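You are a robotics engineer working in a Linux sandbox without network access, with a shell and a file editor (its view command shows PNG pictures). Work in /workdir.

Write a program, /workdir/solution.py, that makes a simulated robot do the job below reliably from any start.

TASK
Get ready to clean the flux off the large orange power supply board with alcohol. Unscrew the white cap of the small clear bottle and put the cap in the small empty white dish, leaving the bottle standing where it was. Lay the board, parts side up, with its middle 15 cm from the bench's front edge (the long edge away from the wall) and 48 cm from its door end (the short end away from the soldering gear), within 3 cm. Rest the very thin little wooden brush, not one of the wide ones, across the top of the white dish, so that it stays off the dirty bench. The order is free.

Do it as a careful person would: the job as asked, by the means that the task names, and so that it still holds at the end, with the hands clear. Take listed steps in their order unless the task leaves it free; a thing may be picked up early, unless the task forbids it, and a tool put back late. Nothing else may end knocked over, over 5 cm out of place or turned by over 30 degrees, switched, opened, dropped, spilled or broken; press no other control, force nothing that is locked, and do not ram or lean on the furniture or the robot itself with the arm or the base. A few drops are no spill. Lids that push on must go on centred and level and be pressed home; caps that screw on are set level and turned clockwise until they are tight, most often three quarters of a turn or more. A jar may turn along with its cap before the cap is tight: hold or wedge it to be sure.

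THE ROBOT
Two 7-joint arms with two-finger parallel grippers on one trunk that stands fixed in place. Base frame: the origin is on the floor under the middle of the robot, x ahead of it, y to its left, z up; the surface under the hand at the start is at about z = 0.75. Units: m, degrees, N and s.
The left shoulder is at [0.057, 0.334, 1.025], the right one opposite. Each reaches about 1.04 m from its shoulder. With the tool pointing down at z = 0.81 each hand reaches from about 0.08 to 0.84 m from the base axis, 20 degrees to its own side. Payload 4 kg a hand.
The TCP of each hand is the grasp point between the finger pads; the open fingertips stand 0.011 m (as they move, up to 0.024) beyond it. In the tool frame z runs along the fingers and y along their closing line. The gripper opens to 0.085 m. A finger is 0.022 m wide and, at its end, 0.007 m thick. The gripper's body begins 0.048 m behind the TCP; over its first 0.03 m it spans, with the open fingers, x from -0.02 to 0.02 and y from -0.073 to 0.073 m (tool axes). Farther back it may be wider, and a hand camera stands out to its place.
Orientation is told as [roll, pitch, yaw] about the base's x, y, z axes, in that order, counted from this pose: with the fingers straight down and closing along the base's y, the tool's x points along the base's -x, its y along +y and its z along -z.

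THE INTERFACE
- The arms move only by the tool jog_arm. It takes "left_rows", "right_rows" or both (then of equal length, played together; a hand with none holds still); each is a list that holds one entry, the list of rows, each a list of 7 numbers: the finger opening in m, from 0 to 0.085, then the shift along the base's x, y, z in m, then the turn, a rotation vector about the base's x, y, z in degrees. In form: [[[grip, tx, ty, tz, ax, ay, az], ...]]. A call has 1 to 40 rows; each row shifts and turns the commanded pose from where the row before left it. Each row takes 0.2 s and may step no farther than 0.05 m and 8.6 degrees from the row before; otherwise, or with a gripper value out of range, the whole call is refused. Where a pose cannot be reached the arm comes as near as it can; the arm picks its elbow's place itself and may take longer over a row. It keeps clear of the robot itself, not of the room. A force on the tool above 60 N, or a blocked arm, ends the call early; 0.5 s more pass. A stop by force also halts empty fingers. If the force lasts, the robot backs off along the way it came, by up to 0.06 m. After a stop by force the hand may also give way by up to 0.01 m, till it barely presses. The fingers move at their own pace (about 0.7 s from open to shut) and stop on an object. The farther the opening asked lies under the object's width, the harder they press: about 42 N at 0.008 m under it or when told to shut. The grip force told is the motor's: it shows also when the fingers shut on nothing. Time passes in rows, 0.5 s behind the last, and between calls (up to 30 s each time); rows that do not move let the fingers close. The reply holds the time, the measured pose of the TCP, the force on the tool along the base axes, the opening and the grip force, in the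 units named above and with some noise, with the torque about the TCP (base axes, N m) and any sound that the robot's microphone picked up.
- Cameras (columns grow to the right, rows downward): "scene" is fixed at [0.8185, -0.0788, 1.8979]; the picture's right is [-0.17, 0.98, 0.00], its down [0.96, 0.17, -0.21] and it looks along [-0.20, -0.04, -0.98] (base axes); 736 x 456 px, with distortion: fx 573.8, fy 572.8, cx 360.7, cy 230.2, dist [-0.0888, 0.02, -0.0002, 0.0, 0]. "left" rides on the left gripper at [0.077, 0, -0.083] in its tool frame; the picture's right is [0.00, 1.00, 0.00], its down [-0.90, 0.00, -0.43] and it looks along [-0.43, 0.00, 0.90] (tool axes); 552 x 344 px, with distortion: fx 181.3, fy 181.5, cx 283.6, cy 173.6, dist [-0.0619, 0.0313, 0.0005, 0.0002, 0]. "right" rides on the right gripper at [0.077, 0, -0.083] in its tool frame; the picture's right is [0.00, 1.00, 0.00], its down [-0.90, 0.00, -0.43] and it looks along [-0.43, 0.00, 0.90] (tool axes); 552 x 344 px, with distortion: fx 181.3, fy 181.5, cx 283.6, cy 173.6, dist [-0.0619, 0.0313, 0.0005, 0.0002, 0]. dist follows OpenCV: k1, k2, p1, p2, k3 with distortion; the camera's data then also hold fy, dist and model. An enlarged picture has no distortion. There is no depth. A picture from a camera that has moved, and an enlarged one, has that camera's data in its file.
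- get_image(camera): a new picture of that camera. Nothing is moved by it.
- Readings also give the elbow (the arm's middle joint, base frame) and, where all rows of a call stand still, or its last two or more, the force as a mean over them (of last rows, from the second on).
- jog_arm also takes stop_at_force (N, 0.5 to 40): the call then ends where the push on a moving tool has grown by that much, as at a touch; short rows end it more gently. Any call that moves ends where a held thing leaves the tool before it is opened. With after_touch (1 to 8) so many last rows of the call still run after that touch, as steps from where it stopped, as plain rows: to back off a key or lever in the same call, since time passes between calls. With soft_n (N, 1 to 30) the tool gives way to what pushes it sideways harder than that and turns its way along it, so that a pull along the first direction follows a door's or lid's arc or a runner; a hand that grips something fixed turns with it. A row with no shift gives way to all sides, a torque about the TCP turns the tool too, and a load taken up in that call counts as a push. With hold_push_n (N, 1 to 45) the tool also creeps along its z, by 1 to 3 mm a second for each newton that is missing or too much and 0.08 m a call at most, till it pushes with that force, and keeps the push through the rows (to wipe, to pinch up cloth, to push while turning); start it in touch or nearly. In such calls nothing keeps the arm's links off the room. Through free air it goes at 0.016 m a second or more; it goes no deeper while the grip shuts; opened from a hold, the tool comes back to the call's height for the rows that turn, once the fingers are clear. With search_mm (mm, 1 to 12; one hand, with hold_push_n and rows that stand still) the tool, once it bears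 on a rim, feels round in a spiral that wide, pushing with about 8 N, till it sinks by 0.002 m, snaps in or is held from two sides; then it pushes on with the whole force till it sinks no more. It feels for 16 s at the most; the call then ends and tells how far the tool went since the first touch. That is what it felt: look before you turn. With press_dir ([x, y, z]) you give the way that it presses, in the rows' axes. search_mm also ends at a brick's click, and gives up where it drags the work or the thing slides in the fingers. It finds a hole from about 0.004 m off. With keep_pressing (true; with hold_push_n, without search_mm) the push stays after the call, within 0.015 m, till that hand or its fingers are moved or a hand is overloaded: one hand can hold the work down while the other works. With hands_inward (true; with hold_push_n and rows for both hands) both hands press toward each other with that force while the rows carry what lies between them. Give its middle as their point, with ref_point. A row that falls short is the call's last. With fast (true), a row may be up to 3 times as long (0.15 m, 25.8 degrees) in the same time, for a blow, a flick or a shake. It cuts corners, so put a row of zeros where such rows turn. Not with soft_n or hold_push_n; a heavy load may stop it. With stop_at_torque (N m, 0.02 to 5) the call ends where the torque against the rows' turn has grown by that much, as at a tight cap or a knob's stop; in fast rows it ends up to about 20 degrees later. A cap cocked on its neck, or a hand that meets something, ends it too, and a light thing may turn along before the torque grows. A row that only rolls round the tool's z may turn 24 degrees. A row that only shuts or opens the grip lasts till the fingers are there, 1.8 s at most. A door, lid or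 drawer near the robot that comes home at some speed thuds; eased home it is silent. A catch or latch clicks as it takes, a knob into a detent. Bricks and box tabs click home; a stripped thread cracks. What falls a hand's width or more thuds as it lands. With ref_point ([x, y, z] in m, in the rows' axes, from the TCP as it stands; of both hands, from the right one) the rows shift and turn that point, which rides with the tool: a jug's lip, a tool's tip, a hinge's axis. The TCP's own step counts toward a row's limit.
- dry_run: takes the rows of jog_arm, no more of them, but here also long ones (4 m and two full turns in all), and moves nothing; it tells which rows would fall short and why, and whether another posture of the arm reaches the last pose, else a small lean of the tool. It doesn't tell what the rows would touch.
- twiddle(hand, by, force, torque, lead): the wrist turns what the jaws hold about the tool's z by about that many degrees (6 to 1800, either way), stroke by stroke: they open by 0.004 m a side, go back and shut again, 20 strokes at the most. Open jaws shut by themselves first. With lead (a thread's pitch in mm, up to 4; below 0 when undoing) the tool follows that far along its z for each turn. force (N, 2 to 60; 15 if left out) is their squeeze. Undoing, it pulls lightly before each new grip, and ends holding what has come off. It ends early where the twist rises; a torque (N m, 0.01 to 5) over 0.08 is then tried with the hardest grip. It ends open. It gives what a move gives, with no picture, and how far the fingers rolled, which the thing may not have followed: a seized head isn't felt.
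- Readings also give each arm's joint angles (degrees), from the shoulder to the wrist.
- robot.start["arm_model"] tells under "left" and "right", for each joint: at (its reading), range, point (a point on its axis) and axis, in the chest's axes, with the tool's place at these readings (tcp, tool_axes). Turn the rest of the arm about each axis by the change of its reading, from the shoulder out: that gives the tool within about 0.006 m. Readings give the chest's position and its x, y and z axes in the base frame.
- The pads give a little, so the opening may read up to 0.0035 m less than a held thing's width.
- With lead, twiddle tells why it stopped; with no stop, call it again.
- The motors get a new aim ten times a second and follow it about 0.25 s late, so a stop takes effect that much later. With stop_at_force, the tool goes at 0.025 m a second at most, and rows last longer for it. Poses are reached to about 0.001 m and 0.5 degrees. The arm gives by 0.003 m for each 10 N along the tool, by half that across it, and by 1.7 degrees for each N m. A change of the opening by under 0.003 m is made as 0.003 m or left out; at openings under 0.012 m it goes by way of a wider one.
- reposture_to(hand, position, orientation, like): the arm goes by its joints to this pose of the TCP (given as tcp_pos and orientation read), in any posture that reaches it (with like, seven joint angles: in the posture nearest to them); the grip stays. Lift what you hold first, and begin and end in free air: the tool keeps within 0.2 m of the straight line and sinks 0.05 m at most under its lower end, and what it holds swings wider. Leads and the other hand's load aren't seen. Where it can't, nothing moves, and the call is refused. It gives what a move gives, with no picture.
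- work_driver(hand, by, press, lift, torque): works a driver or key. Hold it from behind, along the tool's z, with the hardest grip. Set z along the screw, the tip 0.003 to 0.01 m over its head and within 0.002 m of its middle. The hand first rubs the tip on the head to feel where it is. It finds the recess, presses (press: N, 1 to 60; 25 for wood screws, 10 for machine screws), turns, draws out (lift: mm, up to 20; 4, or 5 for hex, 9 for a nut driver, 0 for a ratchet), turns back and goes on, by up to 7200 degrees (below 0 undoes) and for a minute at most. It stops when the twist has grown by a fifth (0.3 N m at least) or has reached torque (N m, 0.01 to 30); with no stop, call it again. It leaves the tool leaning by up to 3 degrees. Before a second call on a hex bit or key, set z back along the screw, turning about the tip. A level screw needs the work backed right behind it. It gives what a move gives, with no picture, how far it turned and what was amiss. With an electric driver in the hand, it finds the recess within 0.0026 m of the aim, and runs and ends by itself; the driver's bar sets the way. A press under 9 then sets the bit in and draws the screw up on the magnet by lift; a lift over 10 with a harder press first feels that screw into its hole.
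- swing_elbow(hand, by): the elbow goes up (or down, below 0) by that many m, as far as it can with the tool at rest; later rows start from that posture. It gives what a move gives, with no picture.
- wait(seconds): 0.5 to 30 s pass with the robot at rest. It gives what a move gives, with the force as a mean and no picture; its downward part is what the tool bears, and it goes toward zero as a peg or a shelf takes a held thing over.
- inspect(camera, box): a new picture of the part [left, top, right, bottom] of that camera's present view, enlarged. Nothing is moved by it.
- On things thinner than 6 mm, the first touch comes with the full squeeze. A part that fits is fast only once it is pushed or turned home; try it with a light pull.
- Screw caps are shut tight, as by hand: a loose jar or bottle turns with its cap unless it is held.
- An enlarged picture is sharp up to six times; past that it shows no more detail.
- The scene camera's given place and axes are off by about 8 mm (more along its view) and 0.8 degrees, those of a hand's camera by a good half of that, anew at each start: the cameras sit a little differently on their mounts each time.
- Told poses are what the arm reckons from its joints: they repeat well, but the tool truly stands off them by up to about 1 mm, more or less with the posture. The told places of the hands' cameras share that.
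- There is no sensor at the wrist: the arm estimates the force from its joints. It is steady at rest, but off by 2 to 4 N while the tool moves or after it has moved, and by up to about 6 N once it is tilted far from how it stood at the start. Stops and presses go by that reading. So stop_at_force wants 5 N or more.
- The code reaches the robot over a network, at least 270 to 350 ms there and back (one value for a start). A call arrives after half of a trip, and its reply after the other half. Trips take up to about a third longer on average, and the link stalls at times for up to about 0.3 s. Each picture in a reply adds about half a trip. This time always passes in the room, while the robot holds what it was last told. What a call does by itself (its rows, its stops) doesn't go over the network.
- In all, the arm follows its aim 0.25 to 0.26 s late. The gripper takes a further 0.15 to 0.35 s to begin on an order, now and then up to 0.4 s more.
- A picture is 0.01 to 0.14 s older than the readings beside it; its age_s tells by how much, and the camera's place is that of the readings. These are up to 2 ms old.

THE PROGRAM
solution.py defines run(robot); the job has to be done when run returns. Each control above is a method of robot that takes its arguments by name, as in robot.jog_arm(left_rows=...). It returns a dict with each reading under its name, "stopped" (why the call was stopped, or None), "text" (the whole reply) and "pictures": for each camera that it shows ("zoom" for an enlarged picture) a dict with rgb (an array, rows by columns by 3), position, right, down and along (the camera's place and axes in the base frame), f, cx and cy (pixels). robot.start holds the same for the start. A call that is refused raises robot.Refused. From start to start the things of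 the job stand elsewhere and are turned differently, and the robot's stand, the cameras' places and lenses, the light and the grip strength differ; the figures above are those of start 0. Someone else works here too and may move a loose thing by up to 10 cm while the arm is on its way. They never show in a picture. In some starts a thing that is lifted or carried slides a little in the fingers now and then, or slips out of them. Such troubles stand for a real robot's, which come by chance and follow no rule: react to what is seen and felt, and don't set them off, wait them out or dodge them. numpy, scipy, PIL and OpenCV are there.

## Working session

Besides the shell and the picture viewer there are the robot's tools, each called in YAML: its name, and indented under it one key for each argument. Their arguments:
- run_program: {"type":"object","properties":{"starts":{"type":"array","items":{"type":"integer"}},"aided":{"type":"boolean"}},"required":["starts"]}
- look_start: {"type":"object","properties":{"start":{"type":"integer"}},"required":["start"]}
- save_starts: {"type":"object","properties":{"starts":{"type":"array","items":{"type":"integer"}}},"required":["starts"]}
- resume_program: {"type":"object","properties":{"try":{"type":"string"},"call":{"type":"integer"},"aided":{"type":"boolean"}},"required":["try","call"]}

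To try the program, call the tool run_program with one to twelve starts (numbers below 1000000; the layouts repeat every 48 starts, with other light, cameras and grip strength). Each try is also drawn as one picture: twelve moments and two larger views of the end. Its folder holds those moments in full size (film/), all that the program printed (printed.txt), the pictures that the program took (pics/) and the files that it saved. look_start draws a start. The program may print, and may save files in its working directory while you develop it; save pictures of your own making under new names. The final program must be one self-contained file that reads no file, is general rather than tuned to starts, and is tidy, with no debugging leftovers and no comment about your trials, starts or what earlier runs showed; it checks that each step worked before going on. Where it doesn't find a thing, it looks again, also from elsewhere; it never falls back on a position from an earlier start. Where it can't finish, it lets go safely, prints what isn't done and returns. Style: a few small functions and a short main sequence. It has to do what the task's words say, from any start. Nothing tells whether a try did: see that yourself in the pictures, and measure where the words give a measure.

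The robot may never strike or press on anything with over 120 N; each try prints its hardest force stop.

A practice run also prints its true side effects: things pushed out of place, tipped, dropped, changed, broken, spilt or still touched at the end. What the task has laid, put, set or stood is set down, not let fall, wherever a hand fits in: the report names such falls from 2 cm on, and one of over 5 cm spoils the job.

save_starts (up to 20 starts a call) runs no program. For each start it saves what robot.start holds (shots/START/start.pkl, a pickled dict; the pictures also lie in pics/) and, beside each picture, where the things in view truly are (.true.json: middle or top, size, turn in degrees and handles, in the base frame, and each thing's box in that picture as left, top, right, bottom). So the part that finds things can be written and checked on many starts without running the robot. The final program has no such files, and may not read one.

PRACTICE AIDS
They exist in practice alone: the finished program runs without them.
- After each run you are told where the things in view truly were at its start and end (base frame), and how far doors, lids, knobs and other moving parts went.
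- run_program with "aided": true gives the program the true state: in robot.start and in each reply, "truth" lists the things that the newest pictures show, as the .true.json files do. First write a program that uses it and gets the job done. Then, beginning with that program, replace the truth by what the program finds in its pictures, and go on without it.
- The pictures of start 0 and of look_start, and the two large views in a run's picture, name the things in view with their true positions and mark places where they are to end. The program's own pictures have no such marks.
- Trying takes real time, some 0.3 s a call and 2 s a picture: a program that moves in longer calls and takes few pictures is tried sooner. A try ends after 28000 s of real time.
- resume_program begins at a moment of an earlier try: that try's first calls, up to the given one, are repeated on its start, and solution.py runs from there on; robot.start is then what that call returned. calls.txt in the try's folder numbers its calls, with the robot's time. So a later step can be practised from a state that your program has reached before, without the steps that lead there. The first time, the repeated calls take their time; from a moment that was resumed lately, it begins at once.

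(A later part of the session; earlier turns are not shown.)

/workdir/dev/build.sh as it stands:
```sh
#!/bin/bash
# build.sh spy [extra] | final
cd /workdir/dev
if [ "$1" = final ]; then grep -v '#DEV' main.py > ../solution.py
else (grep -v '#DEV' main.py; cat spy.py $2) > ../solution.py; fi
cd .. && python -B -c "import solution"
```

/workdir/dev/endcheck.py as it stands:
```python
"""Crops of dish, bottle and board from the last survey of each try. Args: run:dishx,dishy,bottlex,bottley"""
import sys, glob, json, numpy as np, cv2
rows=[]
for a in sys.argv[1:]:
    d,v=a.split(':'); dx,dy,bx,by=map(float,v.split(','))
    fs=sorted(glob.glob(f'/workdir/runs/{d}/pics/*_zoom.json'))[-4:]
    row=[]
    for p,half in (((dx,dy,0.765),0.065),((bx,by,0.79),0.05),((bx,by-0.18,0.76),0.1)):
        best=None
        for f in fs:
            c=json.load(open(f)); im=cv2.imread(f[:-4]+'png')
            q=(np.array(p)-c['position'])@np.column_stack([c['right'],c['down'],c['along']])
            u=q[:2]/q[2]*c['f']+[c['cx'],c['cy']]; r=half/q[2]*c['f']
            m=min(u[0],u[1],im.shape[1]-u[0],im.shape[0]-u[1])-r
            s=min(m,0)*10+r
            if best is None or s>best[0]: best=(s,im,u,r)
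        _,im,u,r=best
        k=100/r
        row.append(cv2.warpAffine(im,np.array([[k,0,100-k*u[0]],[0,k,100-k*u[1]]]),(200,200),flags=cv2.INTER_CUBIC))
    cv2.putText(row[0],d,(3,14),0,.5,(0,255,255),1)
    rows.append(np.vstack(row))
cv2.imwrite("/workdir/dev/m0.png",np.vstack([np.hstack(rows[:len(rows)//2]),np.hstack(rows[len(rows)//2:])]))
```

```bash
cd /workdir/runs && grep -v -E 'find (corner|board|bottle|loose)' 024_start1038/log.txt | sed -n 22,62p | cut -c1-190
```

```text
   find dish pic 33 foot 0.750 reach 0.27 [ 0.9686 -0.3118] yaw 62 score 0.55 err [ 355.6 -411.8]
   find brush pic 16 foot 0.750 reach 0.27 [0.5987 0.085 ] yaw 21 score 0.65 err [-0.7 -8.1]
   find brush pic 31 foot 0.750 reach 0.27 [0.5986 0.1014] yaw 24 score 0.69 err [-0.8  8.3]
   find brush pic 33 foot 0.750 reach 0.27 [ 1.0103 -0.1931] yaw 110 score 0.47 err [ 410.9 -286.2]
   find brush pic 16 foot 0.770 reach 0.06 [0.5963 0.0923] yaw 21 score 0.68 err [-3.1 -0.8]
   find brush pic 18 foot 0.770 reach 0.06 [0.6123 0.0996] yaw 0 score 0.00 err [12.9  6.6]
   find brush pic 31 foot 0.770 reach 0.06 [0.5993 0.092 ] yaw 22 score 0.72 err [-0.1 -1.1]
   find brush pic 33 foot 0.770 reach 0.06 [0.6123 0.0996] yaw 0 score 0.00 err [12.9  6.6]
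35 repo r t358 [0.5658, 0.0741, 0.8904] h28.0 l25.1 r0.2 q 16 44 -44 86 54 45 -52 F -1 -2 1 g0.0851/0  
   find brush pic 36 foot 0.770 reach 0.02 [0.6003 0.0916] yaw 22 score 0.75 err [ 0.9 -1.4]
37 jog_ r t360 [0.5893, 0.0861, 0.7966] h28.1 l25.0 r0.1 q 20 53 -37 85 63 37 -59 F 0 -1 3 g0.0185/0 n4 
   find brush pic 38 foot 0.770 reach 0.02 [0.601  0.0926] yaw 22 score 0.73 err [ 1.6 -0.4]
39 jog_ r t364 [0.5984, 0.0922, 0.7758] h28.1 l25.0 r0.1 q 21 55 -35 83 64 36 -59 F -2 -2 5 g0.0185/0 n14 sf
    >> stopped in row 11 (right hand): the force on the tool changed by as much as was asked; the commanded pose now lies on the row's line, as far along as the tool got
40 jog_ r t366 [0.5997, 0.0918, 0.7745] h28.0 l25.1 r0.1 q 21 55 -35 83 64 35 -59 F -0 -2 2 g0.0185/0 n6 sf
    >> stopped in row 4 (right hand): the force on the tool changed by as much as was asked; the commanded pose now lies on the row's line, as far along as the tool got
41 jog_ r t368 [0.5987, 0.0912, 0.7746] h28.0 l25.1 r0.1 q 21 55 -35 83 64 35 -59 F 0 -2 2 g0.0053/38 n2 
42 jog_ r t370 [0.5988, 0.0908, 0.7916] h28.0 l25.1 r0.1 q 20 54 -36 83 62 37 -57 F -0 -0 1 g0.0053/38 n1 
43 jog_ r t371 [0.595, 0.0882, 0.7916] h28.0 l25.1 r0.1 q 20 53 -36 84 62 36 -58 F 1 0 1 g0.0053/38 n1 
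44 jog_ r t372 [0.58, 0.0813, 0.7914] h29.9 l25.1 r0.1 q 20 52 -35 88 63 34 -59 F 1 -1 2 g0.0053/38 n1 
   find dish pic 45 foot 0.750 reach 0.12 [0.6208 0.1026] yaw 28 score 0.82 err [ 1.8 -0.4]
46 jog_ r t375 [0.6188, 0.1011, 0.7916] h29.8 l24.9 r0.1 q 20 56 -38 78 60 39 -50 F -0 -1 1 g0.0053/39 n3 
47 jog_ r t377 [0.6189, 0.1008, 0.7745] h29.8 l25.0 r0.1 q 20 57 -36 78 61 37 -52 F 1 -1 2 g0.0053/38 n6 sf
48 jog_ r t378 [0.6186, 0.101, 0.7746] h29.8 l25.0 r0.1 q 20 57 -36 78 61 37 -52 F 0 -2 3 g0.0129/0 n2 
49 jog_ r t380 [0.6037, 0.0919, 0.811] h29.8 l25.0 r0.1 q 19 53 -39 81 60 39 -52 F 0 -1 1 g0.0129/0 n4 
50 jog_ r t381 [0.5741, 0.0746, 0.8838] h29.9 l25.0 r0.1 q 15 45 -44 85 55 44 -49 F 0 -1 1 g0.0129/0 n3 
51 jog_ r t382 [0.5743, 0.0747, 0.8901] h29.8 l25.0 r0.1 q 15 44 -44 84 54 45 -49 F 0 -0 0 g0.0129/0 n1 
52 jog_ r t386 [0.6116, -0.273, 0.9701] h2.7 l37.4 r0.2 q -23 19 -39 112 51 21 -51 F -0 -0 2 g0.0848/0 n12 
53 repo r t391 [0.6503, -0.6202, 1.0503] h-25.1 l50.0 r-0.1 q -16 18 14 102 -34 11 33 F 0 -1 0 g0.0848/0  
54 repo l t395 [0.5201, 0.2397, 1.0456] h-0.1 l12.2 r-0.2 q 15 12 3 89 1 66 -12 F 0 -2 0 g0.0851/0  
56 repo l t398 [0.7059, 0.2397, 1.015] h-0.2 l29.7 r0.0 q 15 26 7 81 1 42 -10 F -0 -0 1 g0.0851/0  
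58 repo l t402 [0.6498, 0.6202, 1.0499] h24.8 l49.9 r-0.1 q -38 19 -15 101 20 10 -16 F -0 0 2 g0.0851/0  
59 repo r t407 [0.5195, -0.0998, 1.0458] h0.0 l11.9 r0.0 q 20 20 -15 78 12 71 -36 F 0 -1 -0 g0.0848/0  
61 repo r t410 [0.7052, -0.0997, 1.0149] h-0.2 l29.9 r0.1 q 16 33 -16 70 28 52 -41 F -1 0 2 g0.0848/0  
63 repo r t415 [0.6501, -0.6206, 1.0504] h-24.9 l50.1 r0.0 q -16 18 14 102 -36 11 36 F 0 -0 1 g0.0848/0  
   find dish pic 55 foot 0.750 reach 0.27 [0.6176 0.1031] yaw 32 score 0.91 err [-1.4  0.1]
   find dish pic 57 foot 0.750 reach 0.27 [0.8906 0.2305] yaw -1 score 0.48 err [271.6 127.5]
   find dish pic 60 foot 0.750 reach 0.27 [0.6197 0.1021] yaw 29 score 0.65 err [ 0.7 -0.9]
   find dish pic 62 foot 0.750 reach 0.27 [ 0.9699 -0.3129] yaw 66 score 0.56 err [ 350.9 -415.9]
   find brush pic 55 foot 0.750 reach 0.27 [0.6241 0.0968] yaw 30 score 0.69 err [ 0.4 -7.7]
   find brush pic 60 foot 0.750 reach 0.27 [0.6243 0.1126] yaw 30 score 0.67 err [0.7 8.1]
```

```bash
cd /workdir/dev && ./build.sh final && diff solution_022.py ../solution.py; grep -c -E '#DEV|_Spy|truth' ../solution.py; awk 'length > 120 {print FNR}' ../solution.py; md5sum ../solution.py
```

```text
279a280
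>         self.shortfall = 0              # how far, along the heading, a touch kept the fingertips from their aim
336a338
>         self.shortfall = (goal - self.pose)[:2] @ unit(goal[3])
598,599c600,602
<                 hand.move(pinch(seen.xy, LOW, *pose[3:]), 0.02)
<                 hand.feel(pinch(seen.xy, z, *pose[3:]), 0.016)
---
>                 aim = seen.xy - hand.shortfall * unit(pose[3])
>                 hand.move(pinch(aim, LOW, *pose[3:]), 0.02)
>                 hand.feel(pinch(aim, z, *pose[3:]), 0.016)
0
32261a4011b51096fbeaa190d3d45871  ../solution.py
```

run_program:
  starts: [1044,1045,1046,1047,1048,1049,1050,1051,1052,1053,1054,1055]

```text
start 1044: the program ran to its end; ended at 373 s after 132 calls; force stops 0; side effects: none; picture: runs/025_start1044/film.png
truly, at the start (base frame, m): small clear bottle middle [0.65, 0.05, 0.78], turned -90.0 degrees; cleaning dish middle [0.88, 0.158, 0.76], turned -145.0 degrees; power supply board middle [0.846, -0.019, 0.761], turned 90.0 degrees; workbench front top [0.62, -0.17, 0.75], turned -90.0 degrees; fine flux brush middle [0.567, -0.04, 0.753], turned 4.0 degrees; lid middle [0.65, 0.05, 0.808], turned -90.0 degrees
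truly, at the end (base frame, m): small clear bottle middle [0.65, 0.05, 0.78], turned -92.0 degrees; cleaning dish middle [0.88, 0.158, 0.76], turned -145.0 degrees; power supply board middle [0.651, -0.127, 0.761], turned 90.0 degrees; workbench front top [0.62, -0.17, 0.75], turned -90.0 degrees; fine flux brush middle [0.884, 0.153, 0.773], turned -55.0 degrees; soldering iron middle [0.867, -0.655, 0.789], turned 0.0 degrees; solder reel middle [0.836, -0.728, 0.761], turned 0.0 degrees; iron stand middle [0.879, -0.655, 0.779], turned -90.0 degrees; iron cord middle [0.84, -0.822, 0.755]; brass wool tip cleaner middle [0.94, -0.728, 0.763], turned -90.0 degrees
truly, parts that move: narrow ribbon cable turns from -12 (shut) to 80 (open) degrees: 2 at the start, 2 to 2 on the way, 2 at the end; wide ribbon cable turns from -12 (shut) to 80 (open) degrees: -0 at the start, -0 to -0 on the way, -0 at the end; volume shaft turns from 0 (shut) to 270 (open) degrees: 0 at the start, 0 to 0 on the way, 0 at the end; tweezers leg turns from 0 (shut) to 4 (open) degrees: -0 at the start, -0 to -0 on the way, -0 at the end; meter dial turns from 0 (shut) to 180 (open) degrees: 90 at the start, 90 to 90 on the way, 90 at the end; front ribbon cable turns from -12 (shut) to 80 (open) degrees: -0 at the start, -0 to -0 on the way, -0 at the end
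All done.

start 1045: the program ran to its end; ended at 374 s after 134 calls; force stops 0; side effects: none; picture: runs/025_start1045/film.png
truly, at the start (base frame, m): small clear bottle middle [0.7, 0.0, 0.78], turned -90.0 degrees; cleaning dish middle [0.913, 0.073, 0.76], turned -3.0 degrees; power supply board middle [0.922, -0.048, 0.761], turned 90.0 degrees; workbench front top [0.67, -0.22, 0.75], turned -90.0 degrees; fine flux brush middle [0.785, -0.026, 0.753], turned -134.0 degrees; lid middle [0.7, 0.0, 0.808], turned -90.0 degrees
truly, at the end (base frame, m): small clear bottle middle [0.702, -0.002, 0.78], turned -91.0 degrees; cleaning dish middle [0.913, 0.073, 0.76], turned -3.0 degrees; power supply board middle [0.7, -0.177, 0.761], turned 90.0 degrees; workbench front top [0.67, -0.22, 0.75], turned -90.0 degrees; fine flux brush middle [0.908, 0.071, 0.773], turned -171.0 degrees; soldering iron middle [0.917, -0.705, 0.789], turned 0.0 degrees; solder reel middle [0.886, -0.778, 0.761], turned 0.0 degrees; iron stand middle [0.929, -0.705, 0.779], turned -90.0 degrees
truly, parts that move: narrow ribbon cable turns from -12 (shut) to 80 (open) degrees: 2 at the start, 2 to 2 on the way, 2 at the end; volume shaft turns from 0 (shut) to 270 (open) degrees: 0 at the start, 0 to 0 on the way, 0 at the end; wide ribbon cable turns from -12 (shut) to 80 (open) degrees: -0 at the start, -0 to -0 on the way, -0 at the end; tweezers leg turns from 0 (shut) to 4 (open) degrees: -0 at the start, -0 to -0 on the way, -0 at the end; meter dial turns from 0 (shut) to 180 (open) degrees: 90 at the start, 90 to 90 on the way, 90 at the end
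All done.

start 1046: the program ran to its end; ended at 376 s after 132 calls; force stops 0; side effects: none; picture: runs/025_start1046/film.png
truly, at the start (base frame, m): small clear bottle middle [0.65, 0.05, 0.78], turned -90.0 degrees; cleaning dish middle [0.73, 0.158, 0.76], turned -113.0 degrees; power supply board middle [0.857, -0.007, 0.761], turned 90.0 degrees; workbench front top [0.62, -0.17, 0.75], turned -90.0 degrees; fine flux brush middle [0.74, -0.027, 0.753], turned -84.0 degrees; lid middle [0.65, 0.05, 0.808], turned -90.0 degrees
truly, at the end (base frame, m): small clear bottle middle [0.649, 0.051, 0.78], turned -90.0 degrees; cleaning dish middle [0.73, 0.158, 0.76], turned -113.0 degrees; power supply board middle [0.652, -0.127, 0.761], turned 90.0 degrees; workbench front top [0.62, -0.17, 0.75], turned -90.0 degrees; fine flux brush middle [0.736, 0.156, 0.773], turned -23.0 degrees; soldering iron middle [0.867, -0.655, 0.789], turned 0.0 degrees; solder reel middle [0.836, -0.728, 0.761], turned 0.0 degrees; iron stand middle [0.879, -0.655, 0.779], turned -90.0 degrees; iron cord middle [0.84, -0.822, 0.755]; brass wool tip cleaner middle [0.94, -0.728, 0.763], turned -90.0 degrees
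truly, parts that move: narrow ribbon cable turns from -12 (shut) to 80 (open) degrees: 2 at the start, 2 to 2 on the way, 2 at the end; wide ribbon cable turns from -12 (shut) to 80 (open) degrees: -0 at the start, -0 to -0 on the way, -0 at the end; volume shaft turns from 0 (shut) to 270 (open) degrees: 0 at the start, 0 to 0 on the way, 0 at the end; tweezers leg turns from 0 (shut) to 4 (open) degrees: -0 at the start, -0 to -0 on the way, -0 at the end
All done.

start 1047: the program ran to its end; ended at 375 s after 133 calls; force stops 0; side effects: none; picture: runs/025_start1047/film.png
truly, at the start (base frame, m): small clear bottle middle [0.65, 0.0, 0.78], turned -90.0 degrees; cleaning dish middle [0.795, 0.104, 0.76], turned 134.0 degrees; power supply board middle [0.929, -0.055, 0.761], turned 90.0 degrees; workbench front top [0.62, -0.22, 0.75], turned -90.0 degrees; fine flux brush middle [0.522, -0.202, 0.753], turned -138.0 degrees; lid middle [0.65, 0.0, 0.808], turned -90.0 degrees
truly, at the end (base frame, m): small clear bottle middle [0.651, -0.001, 0.78], turned -90.0 degrees; cleaning dish middle [0.795, 0.104, 0.76], turned 134.0 degrees; power supply board middle [0.651, -0.176, 0.761], turned 90.0 degrees; workbench front top [0.62, -0.22, 0.75], turned -90.0 degrees; fine flux brush middle [0.798, 0.099, 0.773], turned -47.0 degrees; soldering iron middle [0.867, -0.705, 0.789], turned 0.0 degrees; solder reel middle [0.836, -0.778, 0.761], turned 0.0 degrees; iron stand middle [0.879, -0.705, 0.779], turned -90.0 degrees; player top cover middle [0.937, -0.47, 0.765], turned -95.0 degrees; large cross screwdriver middle [0.874, -0.424, 0.795], turned -178.0 degrees
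truly, parts that move: narrow ribbon cable turns from -12 (shut) to 80 (open) degrees: 2 at the start, 2 to 2 on the way, 2 at the end; wide ribbon cable turns from -12 (shut) to 80 (open) degrees: -0 at the start, -0 to -0 on the way, -0 at the end; volume shaft turns from 0 (shut) to 270 (open) degrees: 0 at the start, 0 to 0 on the way, 0 at the end; tweezers leg turns from 0 (shut) to 4 (open) degrees: -0 at the start, -0 to -0 on the way, -0 at the end
All done.

start 1048: the program ran to its end; ended at 351 s after 132 calls; force stops 0; side effects: none; picture: runs/025_start1048/film.png
truly, at the start (base frame, m): small clear bottle middle [0.65, 0.05, 0.78], turned -90.0 degrees; cleaning dish middle [0.637, 0.256, 0.76], turned 19.0 degrees; power supply board middle [0.864, 0.061, 0.761], turned 90.0 degrees; workbench front top [0.62, -0.17, 0.75], turned -90.0 degrees; fine flux brush middle [0.691, 0.156, 0.753], turned -44.0 degrees; lid middle [0.65, 0.05, 0.808], turned -90.0 degrees
truly, at the end (base frame, m): small clear bottle middle [0.651, 0.049, 0.78], turned -90.0 degrees; cleaning dish middle [0.637, 0.256, 0.76], turned 19.0 degrees; power supply board middle [0.652, -0.128, 0.761], turned 90.0 degrees; workbench front top [0.62, -0.17, 0.75], turned -90.0 degrees; fine flux brush middle [0.643, 0.258, 0.773], turned 19.0 degrees; soldering iron middle [0.867, -0.655, 0.789], turned 0.0 degrees; solder reel middle [0.836, -0.728, 0.761], turned 0.0 degrees; iron stand middle [0.879, -0.655, 0.779], turned -90.0 degrees; iron cord middle [0.84, -0.822, 0.755]; brass wool tip cleaner middle [0.94, -0.728, 0.763], turned -90.0 degrees
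truly, parts that move: narrow ribbon cable turns from -12 (shut) to 80 (open) degrees: 2 at the start, 2 to 2 on the way, 2 at the end; wide ribbon cable turns from -12 (shut) to 80 (open) degrees: -0 at the start, -0 to -0 on the way, -0 at the end; volume shaft turns from 0 (shut) to 270 (open) degrees: 0 at the start, 0 to 0 on the way, 0 at the end; tweezers leg turns from 0 (shut) to 4 (open) degrees: -0 at the start, -0 to -0 on the way, -0 at the end; meter dial turns from 0 (shut) to 180 (open) degrees: 90 at the start, 90 to 90 on the way, 90 at the end
All done.

start 1049: the program ran to its end; ended at 359 s after 132 calls; force stops 0; side effects: none; picture: runs/025_start1049/film.png
truly, at the start (base frame, m): small clear bottle middle [0.65, 0.05, 0.78], turned -90.0 degrees; cleaning dish middle [0.819, 0.092, 0.76], turned 153.0 degrees; power supply board middle [0.865, -0.037, 0.762], turned 90.0 degrees; workbench front top [0.62, -0.17, 0.75], turned -90.0 degrees; fine flux brush middle [0.64, 0.163, 0.753], turned 13.0 degrees; lid middle [0.65, 0.05, 0.808], turned -90.0 degrees
truly, at the end (base frame, m): small clear bottle middle [0.649, 0.05, 0.78], turned -90.0 degrees; cleaning dish middle [0.819, 0.092, 0.76], turned 153.0 degrees; power supply board middle [0.652, -0.129, 0.761], turned 90.0 degrees; workbench front top [0.62, -0.17, 0.75], turned -90.0 degrees; fine flux brush middle [0.823, 0.09, 0.773], turned -28.0 degrees; soldering iron middle [0.867, -0.655, 0.789], turned 0.0 degrees; solder reel middle [0.836, -0.728, 0.761], turned 0.0 degrees; iron stand middle [0.879, -0.655, 0.779], turned -90.0 degrees; iron cord middle [0.84, -0.822, 0.755]; brass wool tip cleaner middle [0.94, -0.728, 0.763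], turned -90.0 degrees
truly, parts that move: narrow ribbon cable turns from -12 (shut) to 80 (open) degrees: 2 at the start, 2 to 2 on the way, 2 at the end; wide ribbon cable turns from -12 (shut) to 80 (open) degrees: -0 at the start, -0 to -0 on the way, -0 at the end; tweezers leg turns from 0 (shut) to 4 (open) degrees: -0 at the start, -0 to -0 on the way, -0 at the end; volume shaft turns from 0 (shut) to 270 (open) degrees: 0 at the start, 0 to 0 on the way, 0 at the end; meter dial turns from 0 (shut) to 180 (open) degrees: 90 at the start, 90 to 90 on the way, 90 at the end
All done.

start 1050: the program ran to its end; ended at 422 s after 150 calls; force stops 0; side effects: none; picture: runs/025_start1050/film.png
truly, at the start (base frame, m): small clear bottle middle [0.7, 0.05, 0.78], turned -90.0 degrees; cleaning dish middle [0.974, 0.153, 0.76], turned -101.0 degrees; power supply board middle [0.935, -0.007, 0.761], turned 90.0 degrees; workbench front top [0.67, -0.17, 0.75], turned -90.0 degrees; fine flux brush middle [0.596, 0.058, 0.753], turned 92.0 degrees; lid middle [0.7, 0.05, 0.808], turned -90.0 degrees
truly, at the end (base frame, m): small clear bottle middle [0.7, 0.05, 0.78], turned -90.0 degrees; cleaning dish middle [0.974, 0.153, 0.76], turned -101.0 degrees; power supply board middle [0.702, -0.124, 0.761], turned 90.0 degrees; workbench front top [0.67, -0.17, 0.75], turned -90.0 degrees; fine flux brush middle [0.969, 0.154, 0.773], turned 170.0 degrees; soldering iron middle [0.918, -0.655, 0.789], turned 0.0 degrees; solder reel middle [0.886, -0.728, 0.761], turned 0.0 degrees; iron stand middle [0.929, -0.655, 0.779], turned -90.0 degrees
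truly, parts that move: narrow ribbon cable turns from -12 (shut) to 80 (open) degrees: 2 at the start, 2 to 2 on the way, 2 at the end; wide ribbon cable turns from -12 (shut) to 80 (open) degrees: -0 at the start, -0 to -0 on the way, -0 at the end; volume shaft turns from 0 (shut) to 270 (open) degrees: 0 at the start, 0 to 0 on the way, 0 at the end; tweezers leg turns from 0 (shut) to 4 (open) degrees: -0 at the start, -0 to -0 on the way, -0 at the end; front ribbon cable turns from -12 (shut) to 80 (open) degrees: -0 at the start, -0 to -0 on the way, -0 at the end
While resting the brush across the dish: the brush is not where the survey showed it
All done.

start 1051: the program ran to its end; ended at 367 s after 133 calls; force stops 0; side effects: none; picture: runs/025_start1051/film.png
truly, at the start (base frame, m): small clear bottle middle [0.7, 0.05, 0.78], turned -90.0 degrees; cleaning dish middle [0.858, 0.123, 0.76], turned -142.0 degrees; power supply board middle [0.882, -0.122, 0.761], turned 90.0 degrees; workbench front top [0.67, -0.17, 0.75], turned -90.0 degrees; fine flux brush middle [0.692, 0.14, 0.753], turned 76.0 degrees; lid middle [0.7, 0.05, 0.808], turned -90.0 degrees
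truly, at the end (base frame, m): small clear bottle middle [0.7, 0.05, 0.78], turned -91.0 degrees; cleaning dish middle [0.858, 0.123, 0.76], turned -142.0 degrees; power supply board middle [0.701, -0.128, 0.761], turned 90.0 degrees; workbench front top [0.67, -0.17, 0.75], turned -90.0 degrees; fine flux brush middle [0.855, 0.127, 0.773], turned 136.0 degrees; soldering iron middle [0.918, -0.655, 0.789], turned 0.0 degrees; solder reel middle [0.886, -0.728, 0.761], turned 0.0 degrees; iron stand middle [0.929, -0.655, 0.779], turned -90.0 degrees
truly, parts that move: narrow ribbon cable turns from -12 (shut) to 80 (open) degrees: 2 at the start, 2 to 2 on the way, 2 at the end; wide ribbon cable turns from -12 (shut) to 80 (open) degrees: -0 at the start, -0 to -0 on the way, -0 at the end; volume shaft turns from 0 (shut) to 270 (open) degrees: 0 at the start, 0 to 0 on the way, 0 at the end; tweezers leg turns from 0 (shut) to 4 (open) degrees: -0 at the start, -0 to -0 on the way, -0 at the end; meter dial turns from 0 (shut) to 180 (open) degrees: 90 at the start, 90 to 90 on the way, 90 at the end
All done.

start 1052: the program ran to its end; ended at 369 s after 132 calls; force stops 0; side effects: none; picture: runs/025_start1052/film.png
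truly, at the start (base frame, m): small clear bottle middle [0.7, 0.1, 0.78], turned -90.0 degrees; cleaning dish middle [0.843, 0.254, 0.76], turned 9.0 degrees; power supply board middle [0.902, 0.086, 0.761], turned 90.0 degrees; workbench front top [0.67, -0.12, 0.75], turned -90.0 degrees; fine flux brush middle [0.636, 0.176, 0.753], turned 141.0 degrees; lid middle [0.7, 0.1, 0.808], turned -90.0 degrees
truly, at the end (base frame, m): small clear bottle middle [0.7, 0.1, 0.78], turned -90.0 degrees; cleaning dish middle [0.843, 0.254, 0.76], turned 9.0 degrees; power supply board middle [0.702, -0.077, 0.761], turned 90.0 degrees; workbench front top [0.67, -0.12, 0.75], turned -90.0 degrees; fine flux brush middle [0.838, 0.253, 0.773], turned -173.0 degrees; soldering iron middle [0.917, -0.605, 0.789], turned 0.0 degrees; solder reel middle [0.886, -0.678, 0.761], turned 0.0 degrees; iron stand middle [0.929, -0.605, 0.779], turned -90.0 degrees; iron cord middle [0.89, -0.772, 0.755]; desoldering pump middle [0.67, -0.941, 0.759], turned -90.0 degrees
truly, parts that move: narrow ribbon cable turns from -12 (shut) to 80 (open) degrees: 2 at the start, 2 to 2 on the way, 2 at the end; tweezers leg turns from 0 (shut) to 4 (open) degrees: -0 at the start, -0 to -0 on the way, -0 at the end; wide ribbon cable turns from -12 (shut) to 80 (open) degrees: -0 at the start, -0 to -0 on the way, -0 at the end; meter dial turns from 0 (shut) to 180 (open) degrees: 90 at the start, 90 to 90 on the way, 90 at the end; volume shaft turns from 0 (shut) to 270 (open) degrees: 0 at the start, 0 to 0 on the way, 0 at the end; disc tray slides from 0 (shut) to 90 (open) mm: 0 at the start, 0 to 0 on the way, 0 at the end
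All done.

start 1053: the program ran to its end; ended at 372 s after 133 calls; force stops 0; side effects: none; picture: runs/025_start1053/film.png
truly, at the start (base frame, m): small clear bottle middle [0.65, 0.05, 0.78], turned -90.0 degrees; cleaning dish middle [0.755, -0.11, 0.76], turned 179.0 degrees; power supply board middle [0.915, 0.0, 0.761], turned 90.0 degrees; workbench front top [0.62, -0.17, 0.75], turned -90.0 degrees; fine flux brush middle [0.521, -0.046, 0.753], turned 90.0 degrees; lid middle [0.65, 0.05, 0.808], turned -90.0 degrees; player front panel middle [0.922, -0.328, 0.789], turned -5.0 degrees; large cross screwdriver middle [0.874, -0.374, 0.795], turned -178.0 degrees
truly, at the end (base frame, m): small clear bottle middle [0.65, 0.05, 0.78], turned -90.0 degrees; cleaning dish middle [0.755, -0.111, 0.76], turned 179.0 degrees; power supply board middle [0.652, -0.127, 0.761], turned 90.0 degrees; workbench front top [0.62, -0.17, 0.75], turned -90.0 degrees; fine flux brush middle [0.762, -0.111, 0.773], turned -2.0 degrees; soldering iron middle [0.867, -0.655, 0.789], turned 0.0 degrees; solder reel middle [0.836, -0.728, 0.761], turned 0.0 degrees; iron stand middle [0.879, -0.655, 0.779], turned -90.0 degrees; iron cord middle [0.84, -0.822, 0.755]; brass wool tip cleaner middle [0.94, -0.728, 0.763], turned -90.0 degrees
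truly, parts that move: narrow ribbon cable turns from -12 (shut) to 80 (open) degrees: 2 at the start, 2 to 2 on the way, 2 at the end; wide ribbon cable turns from -12 (shut) to 80 (open) degrees: -0 at the start, -0 to -0 on the way, -0 at the end; volume shaft turns from 0 (shut) to 270 (open) degrees: 0 at the start, 0 to 0 on the way, 0 at the end; tweezers leg turns from 0 (shut) to 4 (open) degrees: -0 at the start, -0 to -0 on the way, -0 at the end; meter dial turns from 0 (shut) to 180 (open) degrees: 90 at the start, 90 to 90 on the way, 90 at the end
All done.

start 1054: the program ran to its end; ended at 354 s after 132 calls; force stops 0; side effects: none; picture: runs/025_start1054/film.png
truly, at the start (base frame, m): small clear bottle middle [0.65, 0.05, 0.78], turned -90.0 degrees; cleaning dish middle [0.664, 0.245, 0.76], turned -179.0 degrees; power supply board middle [0.831, -0.117, 0.761], turned 90.0 degrees; workbench front top [0.62, -0.17, 0.75], turned -90.0 degrees; fine flux brush middle [0.73, -0.007, 0.753], turned 18.0 degrees; lid middle [0.65, 0.05, 0.808], turned -90.0 degrees
truly, at the end (base frame, m): small clear bottle middle [0.65, 0.049, 0.78], turned -90.0 degrees; cleaning dish middle [0.664, 0.245, 0.76], turned -179.0 degrees; power supply board middle [0.653, -0.125, 0.761], turned 91.0 degrees; workbench front top [0.62, -0.17, 0.75], turned -90.0 degrees; fine flux brush middle [0.67, 0.246, 0.773], turned 2.0 degrees; soldering iron middle [0.868, -0.655, 0.789], turned 0.0 degrees; solder reel middle [0.836, -0.728, 0.761], turned 0.0 degrees; iron stand middle [0.879, -0.655, 0.779], turned -90.0 degrees; iron cord middle [0.84, -0.822, 0.755]; brass wool tip cleaner middle [0.94, -0.728, 0.763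], turned -90.0 degrees
truly, parts that move: narrow ribbon cable turns from -12 (shut) to 80 (open) degrees: 2 at the start, 2 to 2 on the way, 2 at the end; wide ribbon cable turns from -12 (shut) to 80 (open) degrees: -0 at the start, -0 to -0 on the way, -0 at the end; volume shaft turns from 0 (shut) to 270 (open) degrees: 0 at the start, 0 to 0 on the way, 0 at the end; tweezers leg turns from 0 (shut) to 4 (open) degrees: -0 at the start, -0 to -0 on the way, -0 at the end; meter dial turns from 0 (shut) to 180 (open) degrees: 90 at the start, 90 to 90 on the way, 90 at the end
All done.

start 1055: the program ran to its end; ended at 369 s after 133 calls; force stops 0; side effects: none; picture: runs/025_start1055/film.png
truly, at the start (base frame, m): small clear bottle middle [0.7, 0.0, 0.78], turned -90.0 degrees; cleaning dish middle [0.627, 0.124, 0.76], turned -27.0 degrees; power supply board middle [0.894, -0.072, 0.761], turned 90.0 degrees; workbench front top [0.67, -0.22, 0.75], turned -90.0 degrees; fine flux brush middle [0.726, -0.051, 0.753], turned 22.0 degrees; lid middle [0.7, 0.0, 0.808], turned -90.0 degrees
truly, at the end (base frame, m): small clear bottle middle [0.701, -0.001, 0.78], turned -90.0 degrees; cleaning dish middle [0.627, 0.124, 0.76], turned -27.0 degrees; power supply board middle [0.701, -0.177, 0.761], turned 90.0 degrees; workbench front top [0.67, -0.22, 0.75], turned -90.0 degrees; fine flux brush middle [0.63, 0.13, 0.773], turned 63.0 degrees; soldering iron middle [0.917, -0.705, 0.789], turned 0.0 degrees; solder reel middle [0.886, -0.778, 0.761], turned 0.0 degrees; iron stand middle [0.929, -0.705, 0.779], turned -90.0 degrees
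truly, parts that move: narrow ribbon cable turns from -12 (shut) to 80 (open) degrees: 2 at the start, 2 to 2 on the way, 2 at the end; volume shaft turns from 0 (shut) to 270 (open) degrees: 0 at the start, 0 to 0 on the way, 0 at the end; wide ribbon cable turns from -12 (shut) to 80 (open) degrees: -0 at the start, -0 to -0 on the way, -0 at the end; tweezers leg turns from 0 (shut) to 4 (open) degrees: -0 at the start, -0 to -0 on the way, -0 at the end; meter dial turns from 0 (shut) to 180 (open) degrees: 90 at the start, 90 to 90 on the way, 90 at the end
All done.
```

```bash
cd /workdir && python dev/endcheck.py 025_start1044:0.88,0.158,0.65,0.05 025_start1045:0.913,0.073,0.7,0 025_start1046:0.73,0.158,0.65,0.05 025_start1047:0.795,0.104,0.65,0 025_start1048:0.637,0.256,0.65,0.05 025_start1049:0.819,0.092,0.65,0.05 025_start1050:0.974,0.153,0.7,0.05 025_start1051:0.858,0.123,0.7,0.05 025_start1052:0.843,0.254,0.7,0.1 025_start1053:0.755,-0.111,0.65,0.05 025_start1054:0.664,0.245,0.65,0.05 025_start1055:0.627,0.124,0.7,0
```

```text
(no output)
```

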